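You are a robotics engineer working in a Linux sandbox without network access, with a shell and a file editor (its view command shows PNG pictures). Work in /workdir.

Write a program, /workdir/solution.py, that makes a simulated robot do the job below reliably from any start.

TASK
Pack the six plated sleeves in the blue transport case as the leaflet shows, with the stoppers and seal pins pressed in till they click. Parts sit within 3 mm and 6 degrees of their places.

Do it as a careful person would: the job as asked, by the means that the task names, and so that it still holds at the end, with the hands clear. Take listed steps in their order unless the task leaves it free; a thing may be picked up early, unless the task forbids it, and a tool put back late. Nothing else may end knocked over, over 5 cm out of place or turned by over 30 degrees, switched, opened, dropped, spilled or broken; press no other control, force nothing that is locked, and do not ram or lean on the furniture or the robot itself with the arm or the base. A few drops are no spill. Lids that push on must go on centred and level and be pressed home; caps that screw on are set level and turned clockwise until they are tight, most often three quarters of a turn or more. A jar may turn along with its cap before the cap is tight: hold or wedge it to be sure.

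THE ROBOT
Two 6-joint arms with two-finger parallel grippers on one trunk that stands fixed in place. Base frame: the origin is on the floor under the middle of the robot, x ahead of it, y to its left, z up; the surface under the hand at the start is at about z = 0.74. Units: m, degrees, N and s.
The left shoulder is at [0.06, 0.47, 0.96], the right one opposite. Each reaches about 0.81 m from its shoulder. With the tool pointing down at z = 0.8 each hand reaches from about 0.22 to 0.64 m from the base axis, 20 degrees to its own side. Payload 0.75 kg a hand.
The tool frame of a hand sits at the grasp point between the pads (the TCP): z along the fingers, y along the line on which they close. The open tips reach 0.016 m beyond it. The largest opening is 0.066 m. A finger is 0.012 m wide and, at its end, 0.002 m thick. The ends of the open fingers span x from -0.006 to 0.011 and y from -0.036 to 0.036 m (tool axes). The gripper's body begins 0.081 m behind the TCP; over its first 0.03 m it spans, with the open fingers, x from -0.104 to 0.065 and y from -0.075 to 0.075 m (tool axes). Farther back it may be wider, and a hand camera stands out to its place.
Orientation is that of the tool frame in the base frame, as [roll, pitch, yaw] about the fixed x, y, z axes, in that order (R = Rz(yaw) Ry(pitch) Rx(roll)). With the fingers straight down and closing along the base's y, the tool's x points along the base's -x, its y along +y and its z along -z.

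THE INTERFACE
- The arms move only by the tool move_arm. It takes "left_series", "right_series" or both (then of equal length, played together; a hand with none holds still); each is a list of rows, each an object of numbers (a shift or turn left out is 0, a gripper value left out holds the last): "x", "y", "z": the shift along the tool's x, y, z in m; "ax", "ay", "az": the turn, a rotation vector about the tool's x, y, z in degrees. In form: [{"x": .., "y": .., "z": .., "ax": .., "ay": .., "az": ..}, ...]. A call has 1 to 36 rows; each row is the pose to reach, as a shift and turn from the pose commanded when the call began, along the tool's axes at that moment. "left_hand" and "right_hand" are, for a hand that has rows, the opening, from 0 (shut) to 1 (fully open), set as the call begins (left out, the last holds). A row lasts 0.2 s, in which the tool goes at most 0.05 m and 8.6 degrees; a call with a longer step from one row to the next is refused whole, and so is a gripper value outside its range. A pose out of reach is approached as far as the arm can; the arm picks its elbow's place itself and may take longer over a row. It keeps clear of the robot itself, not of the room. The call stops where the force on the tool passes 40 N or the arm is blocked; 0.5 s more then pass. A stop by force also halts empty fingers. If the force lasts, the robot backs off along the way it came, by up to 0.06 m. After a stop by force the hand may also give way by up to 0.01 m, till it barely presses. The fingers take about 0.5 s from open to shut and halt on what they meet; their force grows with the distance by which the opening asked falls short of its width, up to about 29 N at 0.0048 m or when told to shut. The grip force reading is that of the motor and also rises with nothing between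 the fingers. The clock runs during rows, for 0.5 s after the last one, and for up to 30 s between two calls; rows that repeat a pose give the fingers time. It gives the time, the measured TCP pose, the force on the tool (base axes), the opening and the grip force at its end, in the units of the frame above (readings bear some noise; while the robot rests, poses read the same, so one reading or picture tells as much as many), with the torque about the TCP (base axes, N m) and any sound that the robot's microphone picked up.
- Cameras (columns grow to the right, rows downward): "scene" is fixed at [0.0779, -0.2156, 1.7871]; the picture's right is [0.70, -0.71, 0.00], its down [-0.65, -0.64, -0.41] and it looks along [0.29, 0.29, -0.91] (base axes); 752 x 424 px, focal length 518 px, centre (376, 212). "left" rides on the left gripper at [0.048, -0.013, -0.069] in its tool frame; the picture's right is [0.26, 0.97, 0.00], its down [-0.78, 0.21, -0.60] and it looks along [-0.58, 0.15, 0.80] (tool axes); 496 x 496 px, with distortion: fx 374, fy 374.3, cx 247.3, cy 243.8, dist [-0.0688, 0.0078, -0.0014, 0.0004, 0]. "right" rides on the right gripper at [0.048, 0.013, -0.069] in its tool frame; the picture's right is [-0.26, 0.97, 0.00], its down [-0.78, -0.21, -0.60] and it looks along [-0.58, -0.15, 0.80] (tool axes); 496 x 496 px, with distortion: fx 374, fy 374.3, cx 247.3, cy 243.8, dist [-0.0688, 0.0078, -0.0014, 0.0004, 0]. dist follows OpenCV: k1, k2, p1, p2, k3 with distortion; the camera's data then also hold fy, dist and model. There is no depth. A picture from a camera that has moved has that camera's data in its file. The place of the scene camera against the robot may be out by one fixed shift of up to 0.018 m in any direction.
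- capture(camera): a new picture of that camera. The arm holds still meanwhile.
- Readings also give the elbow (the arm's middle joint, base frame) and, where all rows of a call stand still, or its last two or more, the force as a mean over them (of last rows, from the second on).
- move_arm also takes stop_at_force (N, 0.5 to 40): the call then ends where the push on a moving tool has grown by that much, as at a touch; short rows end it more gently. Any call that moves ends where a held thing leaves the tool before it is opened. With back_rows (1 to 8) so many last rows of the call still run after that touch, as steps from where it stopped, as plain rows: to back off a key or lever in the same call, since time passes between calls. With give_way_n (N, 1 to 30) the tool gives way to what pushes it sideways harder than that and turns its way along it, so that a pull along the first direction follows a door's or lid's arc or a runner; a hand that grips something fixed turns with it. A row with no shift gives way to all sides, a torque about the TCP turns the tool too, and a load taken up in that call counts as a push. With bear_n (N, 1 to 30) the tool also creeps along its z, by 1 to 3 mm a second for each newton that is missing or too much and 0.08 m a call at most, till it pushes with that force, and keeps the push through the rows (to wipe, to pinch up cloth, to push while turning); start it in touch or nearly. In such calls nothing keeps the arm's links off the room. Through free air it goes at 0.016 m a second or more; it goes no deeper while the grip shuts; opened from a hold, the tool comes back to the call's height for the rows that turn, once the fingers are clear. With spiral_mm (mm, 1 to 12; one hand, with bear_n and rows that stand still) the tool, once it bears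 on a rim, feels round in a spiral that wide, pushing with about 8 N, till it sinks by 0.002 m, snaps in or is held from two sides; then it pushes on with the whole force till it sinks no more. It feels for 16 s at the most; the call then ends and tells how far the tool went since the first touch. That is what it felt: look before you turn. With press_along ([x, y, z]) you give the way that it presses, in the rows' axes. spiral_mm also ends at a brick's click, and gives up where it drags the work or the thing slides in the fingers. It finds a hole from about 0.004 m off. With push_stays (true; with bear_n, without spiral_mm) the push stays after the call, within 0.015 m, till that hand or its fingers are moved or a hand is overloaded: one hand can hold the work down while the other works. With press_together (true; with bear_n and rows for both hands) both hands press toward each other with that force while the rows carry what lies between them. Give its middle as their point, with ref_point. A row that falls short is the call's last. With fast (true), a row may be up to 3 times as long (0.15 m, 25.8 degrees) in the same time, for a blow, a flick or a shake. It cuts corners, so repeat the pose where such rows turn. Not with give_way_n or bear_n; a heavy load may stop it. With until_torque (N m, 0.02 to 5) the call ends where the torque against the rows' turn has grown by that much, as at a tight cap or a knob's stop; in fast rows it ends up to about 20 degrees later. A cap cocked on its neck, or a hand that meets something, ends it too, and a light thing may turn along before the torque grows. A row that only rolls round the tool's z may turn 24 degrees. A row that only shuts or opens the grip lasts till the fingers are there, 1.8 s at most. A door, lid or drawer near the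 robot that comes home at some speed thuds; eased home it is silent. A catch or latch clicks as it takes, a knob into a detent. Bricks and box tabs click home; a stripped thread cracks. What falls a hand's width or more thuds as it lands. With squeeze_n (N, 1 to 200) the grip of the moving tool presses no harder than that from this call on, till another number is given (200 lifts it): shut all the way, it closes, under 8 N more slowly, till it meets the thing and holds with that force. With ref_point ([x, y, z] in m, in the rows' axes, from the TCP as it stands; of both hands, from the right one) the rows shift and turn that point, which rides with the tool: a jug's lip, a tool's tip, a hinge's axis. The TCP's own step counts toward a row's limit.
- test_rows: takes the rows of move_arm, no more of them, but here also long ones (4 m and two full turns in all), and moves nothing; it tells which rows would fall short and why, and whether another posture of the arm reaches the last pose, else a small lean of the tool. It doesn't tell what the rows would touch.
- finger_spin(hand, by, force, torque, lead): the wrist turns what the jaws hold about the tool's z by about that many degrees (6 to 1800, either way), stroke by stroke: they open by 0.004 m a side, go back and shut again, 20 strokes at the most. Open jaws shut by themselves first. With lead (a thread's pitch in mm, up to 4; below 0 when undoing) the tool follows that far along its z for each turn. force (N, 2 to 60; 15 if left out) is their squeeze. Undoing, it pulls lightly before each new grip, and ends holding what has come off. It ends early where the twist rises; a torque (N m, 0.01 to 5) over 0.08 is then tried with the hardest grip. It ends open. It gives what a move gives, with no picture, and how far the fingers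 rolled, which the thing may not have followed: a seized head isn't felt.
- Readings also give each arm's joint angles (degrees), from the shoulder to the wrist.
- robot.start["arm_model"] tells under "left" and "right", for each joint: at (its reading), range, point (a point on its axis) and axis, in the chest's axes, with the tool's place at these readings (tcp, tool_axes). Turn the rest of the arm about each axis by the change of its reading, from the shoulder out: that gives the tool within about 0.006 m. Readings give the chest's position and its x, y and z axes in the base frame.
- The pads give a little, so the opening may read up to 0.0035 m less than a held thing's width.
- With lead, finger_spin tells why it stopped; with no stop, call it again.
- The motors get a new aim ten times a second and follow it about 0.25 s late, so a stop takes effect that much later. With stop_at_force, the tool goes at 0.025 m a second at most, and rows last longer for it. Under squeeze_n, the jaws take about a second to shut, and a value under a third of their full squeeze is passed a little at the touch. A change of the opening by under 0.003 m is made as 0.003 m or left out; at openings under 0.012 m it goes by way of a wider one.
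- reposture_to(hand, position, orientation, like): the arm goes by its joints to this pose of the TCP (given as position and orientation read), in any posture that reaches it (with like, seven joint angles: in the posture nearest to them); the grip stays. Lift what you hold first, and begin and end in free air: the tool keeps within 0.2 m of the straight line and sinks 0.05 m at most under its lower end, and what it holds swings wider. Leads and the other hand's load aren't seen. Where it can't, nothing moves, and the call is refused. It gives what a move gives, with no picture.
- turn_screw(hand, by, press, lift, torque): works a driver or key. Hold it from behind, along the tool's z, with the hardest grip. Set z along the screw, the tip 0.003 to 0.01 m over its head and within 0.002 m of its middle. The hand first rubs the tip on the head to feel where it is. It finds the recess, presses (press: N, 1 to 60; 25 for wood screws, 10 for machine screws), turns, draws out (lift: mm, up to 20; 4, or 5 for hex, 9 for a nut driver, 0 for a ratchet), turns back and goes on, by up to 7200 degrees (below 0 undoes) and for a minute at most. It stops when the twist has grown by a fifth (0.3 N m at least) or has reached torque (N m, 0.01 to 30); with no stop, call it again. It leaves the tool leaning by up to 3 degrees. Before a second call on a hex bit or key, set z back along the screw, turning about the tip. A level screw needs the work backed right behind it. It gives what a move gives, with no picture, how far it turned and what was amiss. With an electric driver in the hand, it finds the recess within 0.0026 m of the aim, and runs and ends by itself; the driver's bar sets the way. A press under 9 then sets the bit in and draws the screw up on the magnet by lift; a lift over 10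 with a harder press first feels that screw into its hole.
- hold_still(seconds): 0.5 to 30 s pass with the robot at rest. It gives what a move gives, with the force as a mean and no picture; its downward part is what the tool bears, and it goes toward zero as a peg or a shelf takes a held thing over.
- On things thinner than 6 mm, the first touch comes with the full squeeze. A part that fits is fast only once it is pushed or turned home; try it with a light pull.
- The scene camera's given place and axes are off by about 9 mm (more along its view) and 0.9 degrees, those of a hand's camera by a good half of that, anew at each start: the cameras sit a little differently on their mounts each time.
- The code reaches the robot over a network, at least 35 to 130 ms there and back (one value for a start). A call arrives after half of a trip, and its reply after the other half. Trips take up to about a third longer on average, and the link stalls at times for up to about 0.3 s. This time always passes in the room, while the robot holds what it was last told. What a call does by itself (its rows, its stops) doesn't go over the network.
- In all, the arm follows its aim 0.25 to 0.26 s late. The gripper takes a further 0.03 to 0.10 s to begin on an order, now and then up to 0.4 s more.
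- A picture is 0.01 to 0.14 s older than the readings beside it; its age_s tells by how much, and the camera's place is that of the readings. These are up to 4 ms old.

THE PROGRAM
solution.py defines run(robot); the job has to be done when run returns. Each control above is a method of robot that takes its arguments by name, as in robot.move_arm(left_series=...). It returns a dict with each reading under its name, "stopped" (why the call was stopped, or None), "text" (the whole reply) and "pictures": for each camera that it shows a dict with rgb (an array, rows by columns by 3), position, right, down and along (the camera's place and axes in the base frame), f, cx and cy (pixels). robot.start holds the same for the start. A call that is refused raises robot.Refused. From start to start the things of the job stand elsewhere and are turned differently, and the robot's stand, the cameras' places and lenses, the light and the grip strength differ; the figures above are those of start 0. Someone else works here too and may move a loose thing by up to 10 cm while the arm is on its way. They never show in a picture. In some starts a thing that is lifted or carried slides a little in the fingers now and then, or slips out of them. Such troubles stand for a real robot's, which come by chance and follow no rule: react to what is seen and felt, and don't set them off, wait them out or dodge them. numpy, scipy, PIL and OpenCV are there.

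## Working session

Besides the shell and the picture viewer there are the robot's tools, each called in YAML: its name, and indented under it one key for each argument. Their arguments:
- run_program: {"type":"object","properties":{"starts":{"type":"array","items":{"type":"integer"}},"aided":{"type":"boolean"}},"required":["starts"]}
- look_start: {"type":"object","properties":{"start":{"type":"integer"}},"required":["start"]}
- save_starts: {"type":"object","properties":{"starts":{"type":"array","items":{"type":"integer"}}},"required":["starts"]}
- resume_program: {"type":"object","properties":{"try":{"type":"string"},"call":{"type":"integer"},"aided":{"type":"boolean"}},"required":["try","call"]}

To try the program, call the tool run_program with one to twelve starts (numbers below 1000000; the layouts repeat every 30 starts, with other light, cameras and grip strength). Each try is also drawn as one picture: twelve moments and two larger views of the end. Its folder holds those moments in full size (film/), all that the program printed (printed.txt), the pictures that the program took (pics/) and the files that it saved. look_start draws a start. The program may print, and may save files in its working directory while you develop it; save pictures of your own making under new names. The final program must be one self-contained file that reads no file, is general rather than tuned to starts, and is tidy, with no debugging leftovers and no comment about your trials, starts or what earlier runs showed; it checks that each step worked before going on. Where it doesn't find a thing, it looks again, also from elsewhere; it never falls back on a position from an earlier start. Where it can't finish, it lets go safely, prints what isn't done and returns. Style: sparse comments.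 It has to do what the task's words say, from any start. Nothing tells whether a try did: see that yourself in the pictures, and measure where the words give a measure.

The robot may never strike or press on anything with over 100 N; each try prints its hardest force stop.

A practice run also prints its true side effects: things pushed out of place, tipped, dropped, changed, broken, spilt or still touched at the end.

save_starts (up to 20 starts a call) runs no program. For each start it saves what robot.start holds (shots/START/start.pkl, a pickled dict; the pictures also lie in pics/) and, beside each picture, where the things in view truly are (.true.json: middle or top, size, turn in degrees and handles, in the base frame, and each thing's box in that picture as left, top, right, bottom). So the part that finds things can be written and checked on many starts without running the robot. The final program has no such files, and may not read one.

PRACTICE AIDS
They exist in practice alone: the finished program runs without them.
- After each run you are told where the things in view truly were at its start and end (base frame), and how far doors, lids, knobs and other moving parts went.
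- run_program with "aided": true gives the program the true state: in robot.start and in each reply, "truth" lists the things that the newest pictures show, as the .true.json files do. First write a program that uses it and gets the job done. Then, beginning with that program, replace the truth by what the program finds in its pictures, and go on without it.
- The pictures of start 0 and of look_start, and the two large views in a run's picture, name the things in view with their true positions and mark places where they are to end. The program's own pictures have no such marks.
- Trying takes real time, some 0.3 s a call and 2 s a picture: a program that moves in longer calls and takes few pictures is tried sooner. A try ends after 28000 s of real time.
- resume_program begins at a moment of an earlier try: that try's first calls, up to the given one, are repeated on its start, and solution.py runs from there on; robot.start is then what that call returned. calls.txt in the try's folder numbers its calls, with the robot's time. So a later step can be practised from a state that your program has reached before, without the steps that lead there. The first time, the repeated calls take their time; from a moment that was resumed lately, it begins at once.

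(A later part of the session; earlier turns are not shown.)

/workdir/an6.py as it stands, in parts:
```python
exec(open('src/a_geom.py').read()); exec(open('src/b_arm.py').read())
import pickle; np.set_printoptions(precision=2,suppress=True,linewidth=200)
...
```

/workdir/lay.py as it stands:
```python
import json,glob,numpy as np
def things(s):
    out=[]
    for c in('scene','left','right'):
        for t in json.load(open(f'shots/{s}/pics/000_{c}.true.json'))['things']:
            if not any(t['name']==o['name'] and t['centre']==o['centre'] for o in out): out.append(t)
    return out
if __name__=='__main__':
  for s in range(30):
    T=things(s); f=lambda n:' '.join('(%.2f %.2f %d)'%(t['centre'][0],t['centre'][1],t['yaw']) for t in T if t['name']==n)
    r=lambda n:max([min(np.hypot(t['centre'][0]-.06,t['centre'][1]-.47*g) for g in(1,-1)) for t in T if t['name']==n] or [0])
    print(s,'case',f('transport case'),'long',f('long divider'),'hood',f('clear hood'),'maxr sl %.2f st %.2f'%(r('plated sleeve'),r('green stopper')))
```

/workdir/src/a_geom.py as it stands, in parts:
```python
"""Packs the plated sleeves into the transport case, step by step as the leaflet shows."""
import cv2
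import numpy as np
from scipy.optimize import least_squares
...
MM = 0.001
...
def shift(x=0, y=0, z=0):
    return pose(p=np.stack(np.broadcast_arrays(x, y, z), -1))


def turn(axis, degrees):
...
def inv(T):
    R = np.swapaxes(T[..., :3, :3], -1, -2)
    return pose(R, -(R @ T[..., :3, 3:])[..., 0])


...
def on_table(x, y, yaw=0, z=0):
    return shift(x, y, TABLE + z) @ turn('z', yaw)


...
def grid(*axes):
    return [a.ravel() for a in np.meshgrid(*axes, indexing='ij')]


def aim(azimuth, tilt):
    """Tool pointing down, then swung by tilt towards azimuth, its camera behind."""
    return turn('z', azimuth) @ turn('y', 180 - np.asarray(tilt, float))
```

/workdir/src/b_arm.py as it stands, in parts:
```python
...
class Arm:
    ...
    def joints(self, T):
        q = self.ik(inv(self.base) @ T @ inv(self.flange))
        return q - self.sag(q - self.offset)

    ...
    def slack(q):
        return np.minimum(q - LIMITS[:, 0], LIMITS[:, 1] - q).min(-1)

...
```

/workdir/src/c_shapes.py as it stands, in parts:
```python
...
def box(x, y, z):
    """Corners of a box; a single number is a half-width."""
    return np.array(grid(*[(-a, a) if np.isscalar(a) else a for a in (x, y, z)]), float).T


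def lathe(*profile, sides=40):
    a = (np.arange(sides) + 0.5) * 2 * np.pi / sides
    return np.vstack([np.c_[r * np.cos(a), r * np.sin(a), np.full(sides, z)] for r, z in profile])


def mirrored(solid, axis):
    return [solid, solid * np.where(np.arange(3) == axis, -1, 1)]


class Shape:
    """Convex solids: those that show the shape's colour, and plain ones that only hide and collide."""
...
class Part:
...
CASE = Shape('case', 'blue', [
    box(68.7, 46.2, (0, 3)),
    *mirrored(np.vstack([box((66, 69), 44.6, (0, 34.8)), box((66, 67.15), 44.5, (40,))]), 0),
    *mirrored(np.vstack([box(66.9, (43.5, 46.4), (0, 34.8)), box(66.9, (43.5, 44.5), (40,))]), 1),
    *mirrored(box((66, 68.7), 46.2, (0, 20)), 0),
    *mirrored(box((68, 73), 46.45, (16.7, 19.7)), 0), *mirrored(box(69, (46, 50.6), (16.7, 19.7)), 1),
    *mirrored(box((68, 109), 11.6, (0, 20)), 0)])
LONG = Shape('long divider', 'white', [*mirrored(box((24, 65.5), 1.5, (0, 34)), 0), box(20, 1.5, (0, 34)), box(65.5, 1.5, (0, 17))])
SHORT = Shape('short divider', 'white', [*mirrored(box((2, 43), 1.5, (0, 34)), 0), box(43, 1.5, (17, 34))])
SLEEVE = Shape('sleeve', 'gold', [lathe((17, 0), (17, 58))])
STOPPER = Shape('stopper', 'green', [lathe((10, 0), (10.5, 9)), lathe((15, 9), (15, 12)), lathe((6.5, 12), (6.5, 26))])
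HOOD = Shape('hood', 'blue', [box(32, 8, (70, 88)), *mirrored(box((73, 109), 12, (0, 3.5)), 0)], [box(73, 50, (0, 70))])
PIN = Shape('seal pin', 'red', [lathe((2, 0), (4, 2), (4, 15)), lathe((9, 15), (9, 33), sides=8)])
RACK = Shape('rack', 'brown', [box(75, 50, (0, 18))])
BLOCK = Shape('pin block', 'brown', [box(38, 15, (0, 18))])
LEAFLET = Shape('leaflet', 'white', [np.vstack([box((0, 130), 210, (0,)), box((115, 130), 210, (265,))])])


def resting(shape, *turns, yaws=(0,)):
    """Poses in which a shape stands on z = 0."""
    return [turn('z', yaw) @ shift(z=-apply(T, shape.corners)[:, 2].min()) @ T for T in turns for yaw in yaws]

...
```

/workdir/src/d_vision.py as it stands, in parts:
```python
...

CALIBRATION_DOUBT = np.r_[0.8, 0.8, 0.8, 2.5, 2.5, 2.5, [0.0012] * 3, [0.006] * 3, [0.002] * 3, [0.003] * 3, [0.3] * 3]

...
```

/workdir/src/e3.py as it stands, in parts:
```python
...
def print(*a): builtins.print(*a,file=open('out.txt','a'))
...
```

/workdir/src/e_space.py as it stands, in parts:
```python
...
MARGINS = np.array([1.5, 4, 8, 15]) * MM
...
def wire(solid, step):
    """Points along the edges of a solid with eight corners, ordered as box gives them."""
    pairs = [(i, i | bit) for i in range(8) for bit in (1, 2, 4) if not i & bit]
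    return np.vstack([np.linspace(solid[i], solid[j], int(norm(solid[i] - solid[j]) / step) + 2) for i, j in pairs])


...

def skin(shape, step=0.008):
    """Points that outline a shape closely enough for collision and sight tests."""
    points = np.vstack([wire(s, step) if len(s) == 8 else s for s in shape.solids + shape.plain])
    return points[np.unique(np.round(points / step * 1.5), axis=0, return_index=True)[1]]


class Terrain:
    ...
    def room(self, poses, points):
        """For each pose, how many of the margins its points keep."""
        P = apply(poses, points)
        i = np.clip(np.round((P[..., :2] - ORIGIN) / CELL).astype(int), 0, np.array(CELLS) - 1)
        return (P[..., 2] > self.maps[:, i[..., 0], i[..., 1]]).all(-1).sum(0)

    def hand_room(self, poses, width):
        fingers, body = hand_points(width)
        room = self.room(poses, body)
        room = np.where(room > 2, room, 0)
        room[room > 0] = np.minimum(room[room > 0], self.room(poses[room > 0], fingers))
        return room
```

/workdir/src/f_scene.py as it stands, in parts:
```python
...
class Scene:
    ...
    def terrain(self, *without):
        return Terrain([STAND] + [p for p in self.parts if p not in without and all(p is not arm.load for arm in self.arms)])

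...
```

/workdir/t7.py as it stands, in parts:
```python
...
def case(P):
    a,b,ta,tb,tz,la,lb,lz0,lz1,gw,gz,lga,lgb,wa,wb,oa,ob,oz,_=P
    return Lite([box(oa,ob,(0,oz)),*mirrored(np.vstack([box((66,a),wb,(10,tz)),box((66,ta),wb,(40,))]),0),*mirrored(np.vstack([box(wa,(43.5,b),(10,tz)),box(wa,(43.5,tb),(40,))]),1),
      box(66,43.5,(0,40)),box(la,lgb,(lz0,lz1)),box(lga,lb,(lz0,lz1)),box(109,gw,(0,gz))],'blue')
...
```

View /workdir/v/a.png

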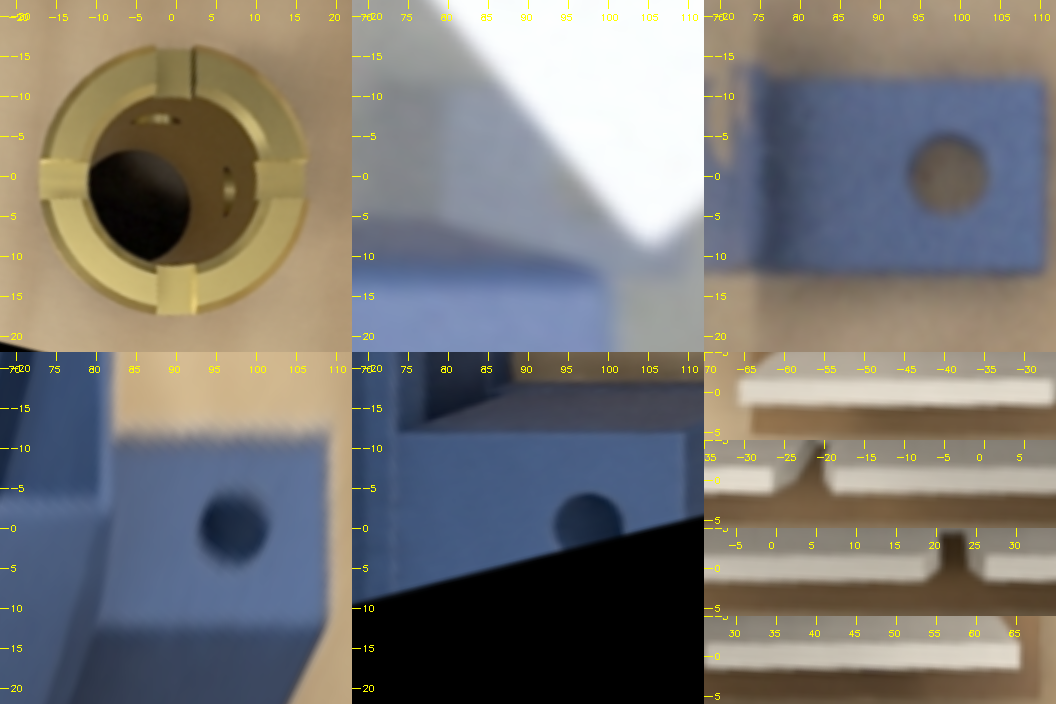

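```bash
cd /workdir && python3 - <<'E'
s=open('src/c_shapes.py').read()
a=s.index("LONG = Shape("); b=s.index("LEAFLET = Shape(")
s=s[:a]+'''LONG = Shape('long divider', 'white', [
    *mirrored(np.vstack([box((24.5, 65.5), 1.5, (0, 31)), box((26.4, 65.5), 1.5, (34,))]), 0),
    np.vstack([box(20.5, 1.5, (0, 31)), box(18.6, 1.5, (34,))]), box(65.5, 1.5, (0, 17))])
SHORT = Shape('short divider', 'white', [
    *mirrored(np.vstack([box((2, 43), 1.5, (3, 34)), box((3.9, 43), 1.5, (0,))]), 0), box(43, 1.5, (17, 34))])
SLEEVE = Shape('sleeve', 'gold', [lathe((16.3, 0), (17.05, 0.7), (17.05, 57.4), (16.4, 58))])
STOPPER = Shape('stopper', 'green', [lathe((9.7, 0), (10.3, 2), (10.3, 10.5)), lathe((15.05, 10.5), (15.05, 11.6)),
                                     lathe((6.7, 11.6), (6.7, 25.3), (6, 26))])
HOOD = Shape('hood', 'blue', [box(34.4, 7.1, (65.3, 87.8)), *mirrored(box((73, 109.3), 11.6, (0, 3.7)), 0),
                              *mirrored(box((73, 75), 11.6, (0, 18)), 0)], [box(73.2, 50.3, (0, 64.5))])
PIN = Shape('seal pin', 'red', [lathe((8.95, 15), (8.95, 31.4), (7, 33.1), sides=12), lathe((2.2, 0), (3.9, 1.8), (3.9, 15))])
RACK = Shape('rack', 'brown', [box(75.1, 50.1, (0, 18))])
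BLOCK = Shape('pin block', 'brown', [box(40, 15, (0, 20))])
'''+s[b:]
open('src/c_shapes.py','w').write(s)
s=open('src/e_space.py').read()
s=s.replace('''    points = np.vstack([wire(s, step) if len(s) == 8 else s for s in shape.solids + shape.plain])
    return points[np.unique(np.round(points / step * 1.5), axis=0, return_index=True)[1]]
''','''    points = []
    for solid in shape.solids + shape.plain:
        low, high = solid.min(0), solid.max(0)
        inside = np.array(grid(*[np.linspace(a, b, int((b - a) / 0.02) + 3)[1:-1] for a, b in zip(low[:2], high)], low[2:3])).T
        points += [wire(solid, step) if len(solid) == 8 else solid, inside]
    points = np.vstack(points)
    return points[np.unique(np.round(points / step * 1.5), axis=0, return_index=True)[1]]
''').replace("def skin(","@functools.cache\ndef skin(")
open('src/e_space.py','w').write(s)
s=open('src/a_geom.py').read()
s=s.replace("import cv2\n","import functools\nimport heapq\n\nimport cv2\n")
open('src/a_geom.py','w').write(s)
s=open('src/d_vision.py').read()
s=s.replace("[0.0012] * 3, [0.006] * 3","[0.0012] * 3, 0.004, 0.009, 0.004")
open('src/d_vision.py','w').write(s)
E
cat > src/g_plan.py <<'E'


# ---------------------------------------------------------------- grasps and moves

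TIP = np.array([3.7, 0, 16]) * MM
FLOOR = 0.003


class Grips:
    """Ways to hold a shape: tool poses in its frame, their costs, and the turns that leave it the same."""

    def __init__(self, ways, spins, width, opening, rise):
        x, y, z, azimuth, tilt, self.cost = np.array(ways, float).T
        self.poses = shift(x * MM, y * MM, z * MM) @ aim(azimuth, tilt) @ shift(*-TIP)
        self.spins, self.round = turn('z', np.array(spins, float)), len(spins) > 2
        self.width, self.opening, self.rise = width * MM, opening * MM, rise * MM


def sine(degrees):
    return abs(np.sin(np.radians(degrees)))


def steepness(tilt):
    return (tilt / 40) ** 2 + 0.3 * (tilt < 0)


TILTS, ROUND = np.arange(-55, 61, 5), range(0, 360, 10)
GRIPS = {
    CASE: Grips([(x, -45, 29, 0, t, steepness(t) / 2 + abs(x) / 30) for x in (-45, 0, 45) for t in TILTS if t * x > -1500 and t * x < 2100] +
                [(-67.5, y, 29, 90, t, steepness(t) / 2 + 1.5) for y in (-22, 22) for t in TILTS if -800 < t * y < 1100] +
                [(x, -45, 29, 180, t, steepness(t) / 2 + abs(x) / 30) for x in (-45, 0, 45) for t in TILTS if t * x < 1500 and t * x > -2100] +
                [(-67.5, y, 29, -90, t, steepness(t) / 2 + 1.5) for y in (-22, 22) for t in TILTS if -1100 < t * y < 800],
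                (0, 180), 3, 20, 30),
    LONG: Grips([(x, 0, 24, 0, t, steepness(t) + c) for x, c in ((0, 0), (-11, 0), (-34, 0.5), (-44, 1.2), (11, 0.3)) for t in TILTS],
                (0, 180), 3, 18, 50),
    SHORT: Grips([(x, 0, 24, 0, t, steepness(t) + c) for x, c in ((-14, 0), (-20, 0.1), (14, 0.6), (20, 0.7)) for t in TILTS],
                 (0, 180), 3, 18, 50),
    SLEEVE: Grips([(0, 0, 50, 0, t, steepness(t)) for t in TILTS], ROUND, 34, 50, 70),
    STOPPER: Grips([(0, 0, 15 + 4 * sine(t), 0, t, steepness(t)) for t in TILTS], ROUND, 13.4, 30, 30),
    HOOD: Grips([(x, 0, 72 + 4 * sine(t), 0, t, steepness(t) + abs(x) / 15) for x in (0, -18) for t in TILTS], (0, 180), 14.2, 36, 65),
    PIN: Grips([(1.5 * np.sin(np.radians(t)), 0, 24, 0, t, abs(abs(t) - 40) / 30 + 0.3 * (t < 0)) for t in range(-140, 141, 5)],
               ROUND, 17.3, 32, 30),
}


class Move:
    """One arm takes a part with a grasp and puts it at a pose: a goal, or a spot on the way."""

    def __init__(self, arm, part, grasp, target, goal, cost):
        self.arm, self.part, self.grasp, self.target, self.goal, self.cost = arm, part, grasp, target, goal, cost


def strain(arm, T, width, rise, terrain):
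    """How awkward each tool pose is; infinite if it is out of reach or in collision."""
    cost = np.full(T.shape[:-2], np.inf)
    ok = T[..., 2, 2] < -0.45
    q = arm.joints(T[ok])
    reached = (arm.slack(q) > 2) & (arm.slack(arm.joints(shift(z=rise) @ T[ok])) > 0)
    ok[ok], q = reached, q[reached]
    cost[ok] = (np.array([np.inf, 1.5, 0.5, 0.15, 0])[terrain.hand_room(T[ok], width)]
                + (np.maximum(55 - q[:, 2], 0) / 22) ** 2 + (np.maximum(q[:, 1] - 52, 0) / 12) ** 2
                + (np.maximum(32 - q[:, 4], 0) / 14) ** 2 + (q[:, 3] / 70) ** 2 + (q[:, 5] / 150) ** 2)
    return cost


def holds(arm, shape, states, terrain, width):
    """For each pose of a shape and each grasp: the least cost, and the spin that gives it."""
    grips = GRIPS[shape]
    T = np.asarray(states)[:, None, None] @ grips.spins @ grips.poses[:, None]
    level = abs(T[..., 2, 1]) < 0.12
    cost = np.full(level.shape, np.inf)
    cost[level] = strain(arm, T[level], width, grips.rise, terrain)
    return cost.min(2), cost.argmin(2)


def free_spots(shape, terrain, number, keep_off=None):
    """Resting poses with room around them, spread over the middle of the table."""
    x, y, k = grid(np.arange(0.28, 0.6, 0.02), np.arange(-0.4, 0.41, 0.02), range(len(shape.rests)))
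    order = np.argsort(np.hypot(x - 0.38, y / 2) + np.random.default_rng(0).uniform(0, 0.15, len(x)))[:3000]
    T = on_table(x[order], y[order]) @ np.array(shape.rests)[k[order]]
    for ground in (terrain, keep_off) if keep_off else (terrain,):
        T = T[ground.room(shift(z=0.002) @ T, skin(shape)) == len(MARGINS)]
    return list(T[:number])


def plan(arms, part, goals, terrain, extra=None, relays=True):
    """The first move of the cheapest way to bring a part to one of the goals."""
    shape, grips = part.shape, GRIPS[part.shape]
    best = None
    for number in (0, 60) if relays and shape not in (LONG, SHORT) else (0,):
        states = [part.pose, *goals, *(free_spots(shape, terrain, number) if number else [])]
        ends = slice(1, len(goals) + 1)
        tables = [holds(arm, shape, states, terrain, grips.opening) for arm in arms]
        for arm, (cost, spin) in zip(arms, tables):
            cost[ends], spin[ends] = holds(arm, shape, goals, terrain, grips.width + 0.009)
            cost[ends] += 0 if extra is None else np.array(extra)[:, None]
        queue, done = [(0, 0, ())], set()
        while queue:
            total, i, first = heapq.heappop(queue)
            if 0 < i <= len(goals):
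                a, g, j = first
                spins = grips.spins[tables[a][1][[0, j], g]]
                best = Move(arms[a], part, spins[0] @ grips.poses[g], states[j] @ spins[1] @ inv(spins[0]),
                            j - 1 if j <= len(goals) else None, total)
                break
            if i in done:
                continue
            done.add(i)
            for a, (cost, _) in enumerate(tables):
                legs = cost[i] + cost + grips.cost + 3
                for j in np.flatnonzero(np.isfinite(legs.min(1))):
                    heapq.heappush(queue, (total + legs[j].min(), j, first or (a, legs[j].argmin(), j)))
        if best and best.cost < 7:
            break
    return best


def seats(shape):
    """Where the parts of a shape belong, in the frame of the case."""
    cells = [shift(x, y, FLOOR) for x in (-0.045, 0, 0.045) for y in (-0.0225, 0.0225)]
    return {LONG: [shift(z=FLOOR)], SHORT: [shift(x, 0, FLOOR) @ turn('z', 90) for x in (-0.0225, 0.0225)],
            SLEEVE: cells, STOPPER: [cell @ shift(z=0.0475) for cell in cells], HOOD: [shift(z=0.02)],
            PIN: [shift(x, 0, 0.0087) for x in (-0.097, 0.097)]}[shape]
E
cat > mkscenes.py <<'E'
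# offline layouts from the truth files (pins / block / leaflet are guessed)
from lay import things
import numpy as np
def layout(s,g):
    T=things(s); P=[]; Part,on_table=g['Part'],g['on_table']; rng=np.random.default_rng(s)
    M={'transport case':'CASE','long divider':'LONG','short divider':'SHORT','plated sleeve':'SLEEVE','green stopper':'STOPPER','clear hood':'HOOD'}
    for t in T:
        if t['name'] in M and abs(t['centre'][1])<.68: P.append(Part(g[M[t['name']]],on_table(*t['centre'][:2],t['yaw'] if 'sleeve' not in t['name'] and 'stop' not in t['name'] else 0,t['foot_top_z'][0]-.74)))
    return P,T
if __name__=='__main__':
    for s in range(30): print(s,[(t['name'],t['centre'][:2],t['yaw']) for t in things(s) if t['name'] not in('transport case','long divider','short divider','plated sleeve','green stopper','clear hood')])
E
python3 mkscenes.py | cut -c1-250
```

```text
0 []
1 []
2 []
3 []
4 []
5 []
6 []
7 []
8 []
9 []
10 []
11 []
12 []
13 []
14 []
15 []
16 []
17 []
18 []
19 []
20 []
21 []
22 []
23 []
24 []
25 []
26 []
27 []
28 []
29 []
```

```bash
cd /workdir && ls && wc -l src/*.py && cat src/a_geom.py src/b_arm.py
```

```text
__pycache__
an1.py
an2.py
an3.py
an4.py
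an5.py
an6.py
calib.pkl
devtools.py
hull.npy
lay.py
load.py
mk.sh
mkscenes.py
pics
runs
sheet.py
shots
solution.py
src
start0
t1.py
t10.py
t11.py
t2.py
t3.py
t4.py
t5.py
t6.py
t7.py
t8.py
t9.py
v
   97 src/a_geom.py
  186 src/b_arm.py
   83 src/c_shapes.py
  286 src/d_vision.py
   27 src/dev.py
   28 src/e1.py
   24 src/e2.py
   32 src/e3.py
   18 src/e4.py
   23 src/e5.py
   21 src/e6.py
   10 src/e7.py
    8 src/e8.py
   19 src/e9.py
   74 src/e_space.py
  227 src/f_scene.py
  123 src/g_plan.py
   21 src/kin0.py
   71 src/vis0.py
   39 src/xlib.py
 1417 total
"""Packs the plated sleeves into the transport case, step by step as the leaflet shows."""
import functools
import heapq

import cv2
import numpy as np
from scipy.optimize import least_squares
from scipy.spatial import ConvexHull
from scipy.spatial.transform import Rotation

TABLE = 0.74
MM = 0.001
norm = np.linalg.norm


class Trouble(Exception):
    """A step could not be done."""


# ---------------------------------------------------------------- geometry

def pose(R=np.eye(3), p=(0, 0, 0)):
    R, p = np.asarray(R, float), np.asarray(p, float)
    T = np.zeros(np.broadcast_shapes(R.shape[:-2], p.shape[:-1]) + (4, 4))
    T[..., :3, :3], T[..., :3, 3], T[..., 3, 3] = R, p, 1
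    return T


def shift(x=0, y=0, z=0):
    return pose(p=np.stack(np.broadcast_arrays(x, y, z), -1))


def turn(axis, degrees):
    a = np.radians(degrees)
    i, j = {'x': (1, 2), 'y': (2, 0), 'z': (0, 1)}[axis]
    T = np.tile(np.eye(4), np.shape(a) + (1, 1))
    T[..., i, i] = T[..., j, j] = np.cos(a)
    T[..., j, i], T[..., i, j] = np.sin(a), -np.sin(a)
    return T


def inv(T):
    R = np.swapaxes(T[..., :3, :3], -1, -2)
    return pose(R, -(R @ T[..., :3, 3:])[..., 0])


def apply(T, X):
    X = np.asarray(X, float)
    if X.ndim == 1:
        return T[..., :3, :3] @ X + T[..., :3, 3]
    return X @ np.swapaxes(T[..., :3, :3], -1, -2) + T[..., None, :3, 3]


def twist(x):
    x = np.asarray(x, float)
    return pose(Rotation.from_rotvec(x[..., 3:]).as_matrix(), x[..., :3])


def untwist(T):
    return np.concatenate([T[..., :3, 3], Rotation.from_matrix(T[..., :3, :3]).as_rotvec()], -1)


def adjoint(T):
    A = np.kron(np.eye(2), T[:3, :3])
    A[:3, 3:] = np.cross(T[:3, 3], T[:3, :3].T).T
    return A


def spread(mm, degrees):
    """Covariance of a pose from its standard deviations."""
    return np.diag(np.r_[np.broadcast_to(mm, 3) * MM, np.radians(np.broadcast_to(degrees, 3))] ** 2)


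def on_table(x, y, yaw=0, z=0):
    return shift(x, y, TABLE + z) @ turn('z', yaw)


def yaw_of(T):
    return np.degrees(np.arctan2(T[..., 1, 0], T[..., 0, 0]))


def lean_of(T):
    return np.degrees(np.arccos(np.clip(T[..., 2, 2], -1, 1)))


def wrap(degrees, period=360):
    return (degrees + period / 2) % period - period / 2


def grid(*axes):
    return [a.ravel() for a in np.meshgrid(*axes, indexing='ij')]


def aim(azimuth, tilt):
    """Tool pointing down, then swung by tilt towards azimuth, its camera behind."""
    return turn('z', azimuth) @ turn('y', 180 - np.asarray(tilt, float))


# ---------------------------------------------------------------- arms

LIMITS = np.array([[-170, 170], [-60, 68], [20, 160], [-105, 105], [14, 122], [-170, 170]], float)
STIFFNESS = np.array([0.75, 2.0, 2.0, 0.43, 0.8, 0.2])
OPENING = 0.066


class Arm:
    """Kinematics, calibration and friction-compensated motion of one arm."""

    def __init__(self, robot, side):
        self.robot, self.side = robot, side
        self.sign = 1 if side == 'left' else -1
        model = robot.start['arm_model'][side]
        points = np.array(model['point'])
        self.shoulder = points[1] + robot.start['chest position']
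        upper = points[3] - points[1]
        self.upper = norm(upper)
        self.crank = np.degrees(np.arctan2(norm(upper[:2]), upper[2])) - model['at'][1]
        self.fore, self.hand = norm(points[5] - points[3]), norm(points[5] - model['tcp'])
        self.note(robot.start)
        self.given_mount = inv(self.fk(self.q)) @ camera_pose(robot.start['pictures'][side])
        self.mount = self.given_mount
        self.calibrate(np.zeros(21))
        self.lag = np.array([[-0.2, -1.2, -0.3, -0.15, -0.4, -0.2], [0.2, 0.35, 0.7, 0.15, 0.1, 0.2]])
        self.resync()
        self.load, self.grasp, self.woods, self.parked = None, None, [], False

    def calibrate(self, x):
        self.calibration, self.offset, self.flex = x, x[:6], x[18:]
        self.flange = twist(x[6:12])
        self.base = shift(*self.shoulder) @ twist(x[12:18]) @ shift(*-self.shoulder)

    def frames(self, q):
        q = np.moveaxis(np.asarray(q, float), -1, 0)
        f1 = shift(*self.shoulder) @ turn('z', q[0])
        f2 = f1 @ turn('y', q[1] + self.crank)
        f3 = f2 @ shift(z=self.upper) @ turn('y', q[2] - self.crank - 90)
        f4 = f3 @ shift(self.fore) @ turn('x', q[3])
        f5 = f4 @ turn('y', q[4])
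        return f1, f2, f3, f4, f5, f5 @ turn('x', q[5]) @ shift(self.hand) @ turn('y', 90)

    def fk(self, q):
        return self.frames(q)[5]

    def ik(self, T):
        w = T[..., :3, 3] - self.hand * T[..., :3, 2] - self.shoulder
        r, d = norm(w[..., :2], axis=-1), norm(w, axis=-1)
        a, b = self.upper, self.fore
        bend = np.arccos(np.clip((d * d - a * a - b * b) / (2 * a * b), -1, 1))
        rise = np.arctan2(r, w[..., 2]) - np.arctan2(b * np.sin(bend), a + b * np.cos(bend))
        q1, q2, q3 = np.degrees([np.arctan2(w[..., 1], w[..., 0]), rise, bend])
        q2, q3 = q2 - self.crank, q3 + self.crank
        W = inv(turn('z', q1) @ turn('y', q2 + q3 - 90)) @ T @ turn('y', -90)
        wrist = np.degrees([np.arctan2(W[..., 1, 0], -W[..., 2, 0]), np.arccos(np.clip(W[..., 0, 0], -1, 1)),
                            np.arctan2(W[..., 0, 1], W[..., 0, 2])])
        return np.stack([q1, q2, q3, *wrist], -1)

    def sag(self, q):
        error = np.zeros(np.shape(q)) + self.offset
        pitch = np.radians(np.cumsum(np.asarray(q)[..., [1, 2, 4]], -1))
        error[..., [1, 2, 4]] += self.flex * (np.sin(pitch) - [0.5, 0.9, 0.2])
        return error

    def tool(self, q=None):
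        q = self.q if q is None else q
        return self.base @ self.fk(q + self.sag(q)) @ self.flange

    def joints(self, T):
        q = self.ik(inv(self.base) @ T @ inv(self.flange))
        return q - self.sag(q - self.offset)

    def within_reach(self, T):
        """Joint angles for poses, drawn towards the shoulder where they lie too far."""
        wrist = T[..., :3, 3] - self.hand * T[..., :3, 2] - self.shoulder
        limit = np.sqrt(np.maximum((self.upper + self.fore - 0.0025) ** 2 - wrist[..., 2] ** 2, 0))
        excess = np.maximum(1 - limit / norm(wrist[..., :2], axis=-1), 0)
        return np.clip(self.joints(shift(-wrist[..., 0] * excess, -wrist[..., 1] * excess) @ T), *LIMITS.T)

    def jacobian(self, q, point):
        """Motion of a point of the tool, in m and rad per rad."""
        frames = self.frames(q)
        axes = np.array([f[:3, k] for f, k in zip(frames, (2, 1, 1, 0, 1, 2))])
        at = apply(frames[5], point)
        return np.vstack([np.cross(axes, at - np.array([f[:3, 3] for f in frames])).T, axes.T])

    @staticmethod
    def slack(q):
        return np.minimum(q - LIMITS[:, 0], LIMITS[:, 1] - q).min(-1)

    def note(self, reply):
        get = lambda name: reply[f'{self.side}_{name}']
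        R = Rotation.from_euler('xyz', get('orientation'), degrees=True).as_matrix()
        self.q = self.ik(pose(R, get('position')))
        self.width, self.squeeze = get('grip_width'), get('grasp_force')
        self.force, self.text = np.array(get('ft_force')), reply['text']

    def resync(self):
        self.command = self.q + self.lag.mean(0) * 1.5

    def send(self, commands, width=None, **options):
        """Plays commanded joint angles as rows; tells whether all of them ran."""
        rows, last = [], self.command
        for q in commands:
            fine = self.fk(np.linspace(last, q, 9))
            step = 8 * norm(untwist(inv(fine[:-1]) @ fine[1:]).reshape(8, 2, 3), axis=2).max(0)
            n = int(max(step[0] / 0.046, np.degrees(step[1]) / 8, abs(q - last).max() / 12)) + 1
            rows += list(np.linspace(last, q, n + 1)[1:])
            last = q
        if width is not None:
            options[f'{self.side}_hand'] = float(np.clip(width / OPENING, 0, 1))
        self.heard = ''
        while rows:
            steps = untwist(inv(self.fk(self.command)) @ self.fk(rows[:36]))
            steps[:, 3:] = np.degrees(steps[:, 3:])
            n = max(1, int(np.cumprod(norm(steps[:, 3:], axis=1) < 150).sum()))
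            series = [dict(zip(('x', 'y', 'z', 'ax', 'ay', 'az'), s.tolist())) for s in steps[:n]]
            reply = self.robot.move_arm(**{f'{self.side}_series': series}, **options)
            self.note(reply)
            self.heard += reply['text']
            self.command, rows = rows[n - 1], rows[n:]
            if reply['stopped'] or 'out of reach' in reply['text']:
                self.resync()
                return False
        return True

    def follow(self, path, rest=2, learn=True, **options):
        """Runs through joint angles, leading each joint by its friction lag."""
        before, last, lead = self.q, self.q, self.command - self.q
        commands, way = [], np.zeros(6)
        for q in path:
            moves = abs(q - last) > 0.03
            way = np.where(moves, np.sign(q - last), way)
            lead = np.where(moves, np.where(way > 0, self.lag[1], self.lag[0]), lead)
            last = np.where(moves, q, last)
            commands.append(last + lead)
        # A slight roll before the end makes the controller take even the smallest step.
        done = self.send(commands[:-1] + [commands[-1] + [0, 0, 0, 0, 0, 1.2]] + commands[-1:] * rest, **options)
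        if done and learn:
            miss = np.where(way != 0, self.command - self.q - lead, 0)
            slid = (way * (self.q - before) > 0.08) | (abs(last - before) > 1) | (way * miss > 0)
            miss = np.clip(np.where(slid, miss, 0), -1, 1)
            self.lag += miss * np.where([way < 0, way > 0], 0.8, 0.35)
        return done

    def line(self, T, step=0.012, **options):
        """Straight move of the tool."""
        here = self.tool()
        d = untwist(inv(here) @ T)
        n = int(max(norm(d[:3]) / step, np.degrees(norm(d[3:])) / (step * 200))) + 1
        return self.follow(self.joints(here @ twist(np.outer(ease(n), d))), **options)

    def settle(self, T, point=(0, 0, 0.012), mm=(0.4, 0.4, 1.0), degrees=0.6, tries=6):
        """Nudges the joints till a point of the tool and its turn are where T has them."""
        scale = np.r_[np.array(mm) * MM, [np.radians(degrees)] * 3]
        for k in range(tries + 1):
            here = self.tool()
            error = np.r_[apply(T, point) - apply(here, point), untwist(T @ inv(here))[3:]] / scale
            if abs(error).max() < 1 or k == tries:
                break
            J = self.jacobian(self.q, point) * np.radians(1) / scale[:, None]
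            cost = np.array([8, 12, 8, 1, 1, 1.]) ** 2 / max(1, abs(error).max() / 3) ** 2
            dq = np.linalg.solve(J.T @ J + np.diag(cost), J.T @ error)
            idle = abs(dq) < [0.06, 0.1, 0.08, 0.04, 0.04, 0.1]
            dq = np.linalg.solve(J.T @ J + np.diag(cost + idle * 1e6), J.T @ error)
            if not self.follow([self.q + dq]):
                break
        return abs(error).max()

    def grip(self, width, **options):
        return self.send([self.command] * 2, width, **options)


def ease(n):
    """n or a few more fractions that rise gently from 0 to 1."""
    if n < 3:
        return np.arange(1, n + 1) / n
    speed = np.cumsum(np.r_[0.35, 0.7, np.ones(n - 1), 0.7, 0.35, 0.12])
    return speed / speed[-1]


def camera_pose(picture):
    axes = np.array([picture['right'], picture['down'], picture['along']]).T
    return pose(Rotation.from_matrix(axes).as_matrix(), picture['position'])
```

```bash
cd /workdir && cat src/c_shapes.py src/e_space.py
```

```text
# ---------------------------------------------------------------- shapes (given in mm)

def box(x, y, z):
    """Corners of a box; a single number is a half-width."""
    return np.array(grid(*[(-a, a) if np.isscalar(a) else a for a in (x, y, z)]), float).T


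def lathe(*profile, sides=40):
    a = (np.arange(sides) + 0.5) * 2 * np.pi / sides
    return np.vstack([np.c_[r * np.cos(a), r * np.sin(a), np.full(sides, z)] for r, z in profile])


def mirrored(solid, axis):
    return [solid, solid * np.where(np.arange(3) == axis, -1, 1)]


class Shape:
    """Convex solids: those that show the shape's colour, and plain ones that only hide and collide."""

    def __init__(self, name, colour, solids, plain=()):
        self.name, self.colour = name, colour
        self.solids, self.plain = [s * MM for s in solids], [s * MM for s in plain]
        self.planes = [np.unique(ConvexHull(s).equations.round(6), axis=0) for s in self.solids + self.plain]
        self.corners = np.vstack(self.solids + self.plain)
        self.centre = (self.corners.min(0) + self.corners.max(0)) / 2
        self.radius = norm(self.corners - self.centre, axis=1).max()


class Part:
    def __init__(self, shape, where):
        self.shape, self.pose = shape, where
        self.packed, self.patches = False, None

    @property
    def centre(self):
        return apply(self.pose, self.shape.centre)


def finger_solids(width):
    blade = np.vstack([box((-1.4, 8.8), (0, 1.7), (16,)), box((-21.3, 20.7), (5.7, 26.2), (-40.5,))])
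    knuckle = lathe((9.5, 7), (9.5, 26), sides=20)[:, [0, 2, 1]] + [19.5, 0, -51]
    root = box((-26, 22), (6.5, 27), (-62, -41))
    return [s for solid in (blade, knuckle, root) for s in mirrored(solid * MM + [0, width * 0.505, 0], 1)]


CASE = Shape('case', 'blue', [
    box(68.7, 46.2, (0, 3)),
    *mirrored(np.vstack([box((66, 69), 44.6, (0, 34.8)), box((66, 67.15), 44.5, (40,))]), 0),
    *mirrored(np.vstack([box(66.9, (43.5, 46.4), (0, 34.8)), box(66.9, (43.5, 44.5), (40,))]), 1),
    *mirrored(box((66, 68.7), 46.2, (0, 20)), 0),
    *mirrored(box((68, 73), 46.45, (16.7, 19.7)), 0), *mirrored(box(69, (46, 50.6), (16.7, 19.7)), 1),
    *mirrored(box((68, 109), 11.6, (0, 20)), 0)])
LONG = Shape('long divider', 'white', [
    *mirrored(np.vstack([box((24.5, 65.5), 1.5, (0, 31)), box((26.4, 65.5), 1.5, (34,))]), 0),
    np.vstack([box(20.5, 1.5, (0, 31)), box(18.6, 1.5, (34,))]), box(65.5, 1.5, (0, 17))])
SHORT = Shape('short divider', 'white', [
    *mirrored(np.vstack([box((2, 43), 1.5, (3, 34)), box((3.9, 43), 1.5, (0,))]), 0), box(43, 1.5, (17, 34))])
SLEEVE = Shape('sleeve', 'gold', [lathe((16.3, 0), (17.05, 0.7), (17.05, 57.4), (16.4, 58))])
STOPPER = Shape('stopper', 'green', [lathe((9.7, 0), (10.3, 2), (10.3, 10.5)), lathe((15.05, 10.5), (15.05, 11.6)),
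                                     lathe((6.7, 11.6), (6.7, 25.3), (6, 26))])
HOOD = Shape('hood', 'blue', [box(34.4, 7.1, (65.3, 87.8)), *mirrored(box((73, 109.3), 11.6, (0, 3.7)), 0),
                              *mirrored(box((73, 75), 11.6, (0, 18)), 0)], [box(73.2, 50.3, (0, 64.5))])
PIN = Shape('seal pin', 'red', [lathe((8.95, 15), (8.95, 31.4), (7, 33.1), sides=12), lathe((2.2, 0), (3.9, 1.8), (3.9, 15))])
RACK = Shape('rack', 'brown', [box(75.1, 50.1, (0, 18))])
BLOCK = Shape('pin block', 'brown', [box(40, 15, (0, 20))])
LEAFLET = Shape('leaflet', 'white', [np.vstack([box((0, 130), 210, (0,)), box((115, 130), 210, (265,))])])


def resting(shape, *turns, yaws=(0,)):
    """Poses in which a shape stands on z = 0."""
    return [turn('z', yaw) @ shift(z=-apply(T, shape.corners)[:, 2].min()) @ T for T in turns for yaw in yaws]


UPRIGHT, ON_SIDE = np.eye(4), turn('y', 90)
for kind in (CASE, HOOD, RACK, BLOCK):
    kind.rests = resting(kind, UPRIGHT, yaws=range(0, 180, 10))
for kind in (LONG, SHORT):
    kind.rests = resting(kind, turn('x', 90), yaws=range(0, 360, 15))
SLEEVE.rests = resting(SLEEVE, UPRIGHT)
STOPPER.rests = resting(STOPPER, UPRIGHT)
PIN.rests = resting(PIN, ON_SIDE, yaws=range(0, 360, 20))


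# ---------------------------------------------------------------- free space

MARGINS = np.array([1.5, 4, 8, 15]) * MM
CELL, ORIGIN, CELLS = 0.0015, np.array([0.0, -0.8]), (660, 1070)


def wire(solid, step):
    """Points along the edges of a solid with eight corners, ordered as box gives them."""
    pairs = [(i, i | bit) for i in range(8) for bit in (1, 2, 4) if not i & bit]
    return np.vstack([np.linspace(solid[i], solid[j], int(norm(solid[i] - solid[j]) / step) + 2) for i, j in pairs])


BLADE = wire(np.vstack([box((-1.6, 9), (0, 1.9), (16,)), box((-22, 21), (5.7, 26.2), (-41,))]), 4.5) * MM
KNUCKLE = wire(box((-27, 31), (6, 28), (-62, -43)), 15) * MM
BODY = np.vstack([wire(box((-37, 41), 77, (-98, -68)), 20), wire(box((41, 66), 25, (-100, -70)), 25),
                  wire(box((-120, -37), 26, (-150, -92)), 28), wire(box(28, 28, (-230, -100)), 45)]) * MM


def hand_points(width):
    finger = np.vstack([BLADE, KNUCKLE]) + [0, width / 2, 0]
    return np.vstack(mirrored(finger, 1)), BODY


@functools.cache
def skin(shape, step=0.008):
    """Points that outline a shape closely enough for collision and sight tests."""
    points = []
    for solid in shape.solids + shape.plain:
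        low, high = solid.min(0), solid.max(0)
        inside = np.array(grid(*[np.linspace(a, b, int((b - a) / 0.02) + 3)[1:-1] for a, b in zip(low[:2], high)], low[2:3])).T
        points += [wire(solid, step) if len(solid) == 8 else solid, inside]
    points = np.vstack(points)
    return points[np.unique(np.round(points / step * 1.5), axis=0, return_index=True)[1]]


class Terrain:
    """Height maps of the parts, grown by each of the margins."""

    def __init__(self, parts):
        self.maps = np.full((len(MARGINS),) + CELLS, TABLE + 0.0012, np.float32)
        for part in parts:
            if part.patches is None or not np.array_equal(part.patches[0], part.pose):
                part.patches = part.pose.copy(), list(self.patches(part))
            for window, heights in part.patches[1]:
                self.maps[window] = np.maximum(self.maps[window], heights)

    @staticmethod
    def patches(part):
        for solid, planes in zip(part.shape.solids + part.shape.plain, part.shape.planes):
            corners, planes = apply(part.pose, solid), planes @ inv(part.pose)
            low, high = (np.clip((c[:2] - ORIGIN) / CELL, 0, CELLS).astype(int)
                         for c in (corners.min(0) - 0.022, corners.max(0) + 0.022))
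            x, y = (ORIGIN[k] + CELL * np.arange(low[k], high[k], dtype=np.float32) for k in (0, 1))
            top = np.zeros((len(MARGINS), len(x), len(y)), np.float32) + corners[:, 2].max() + MARGINS[:, None, None]
            bottom = np.zeros_like(top)
            for a, b, c, d in planes:
                z = (MARGINS[:, None, None] - a * x[:, None] - b * y - d) / (c if abs(c) > 1e-4 else 1e-4)
                top, bottom = (np.minimum(top, z), bottom) if c > -1e-4 else (top, np.maximum(bottom, z))
            yield np.s_[:, low[0]:high[0], low[1]:high[1]], np.where(top > bottom, top, 0)

    def room(self, poses, points):
        """For each pose, how many of the margins its points keep."""
        P = apply(poses, points)
        i = np.clip(np.round((P[..., :2] - ORIGIN) / CELL).astype(int), 0, np.array(CELLS) - 1)
        return (P[..., 2] > self.maps[:, i[..., 0], i[..., 1]]).all(-1).sum(0)

    def hand_room(self, poses, width):
        fingers, body = hand_points(width)
        room = self.room(poses, body)
        room = np.where(room > 2, room, 0)
        room[room > 0] = np.minimum(room[room > 0], self.room(poses[room > 0], fingers))
        return room
```

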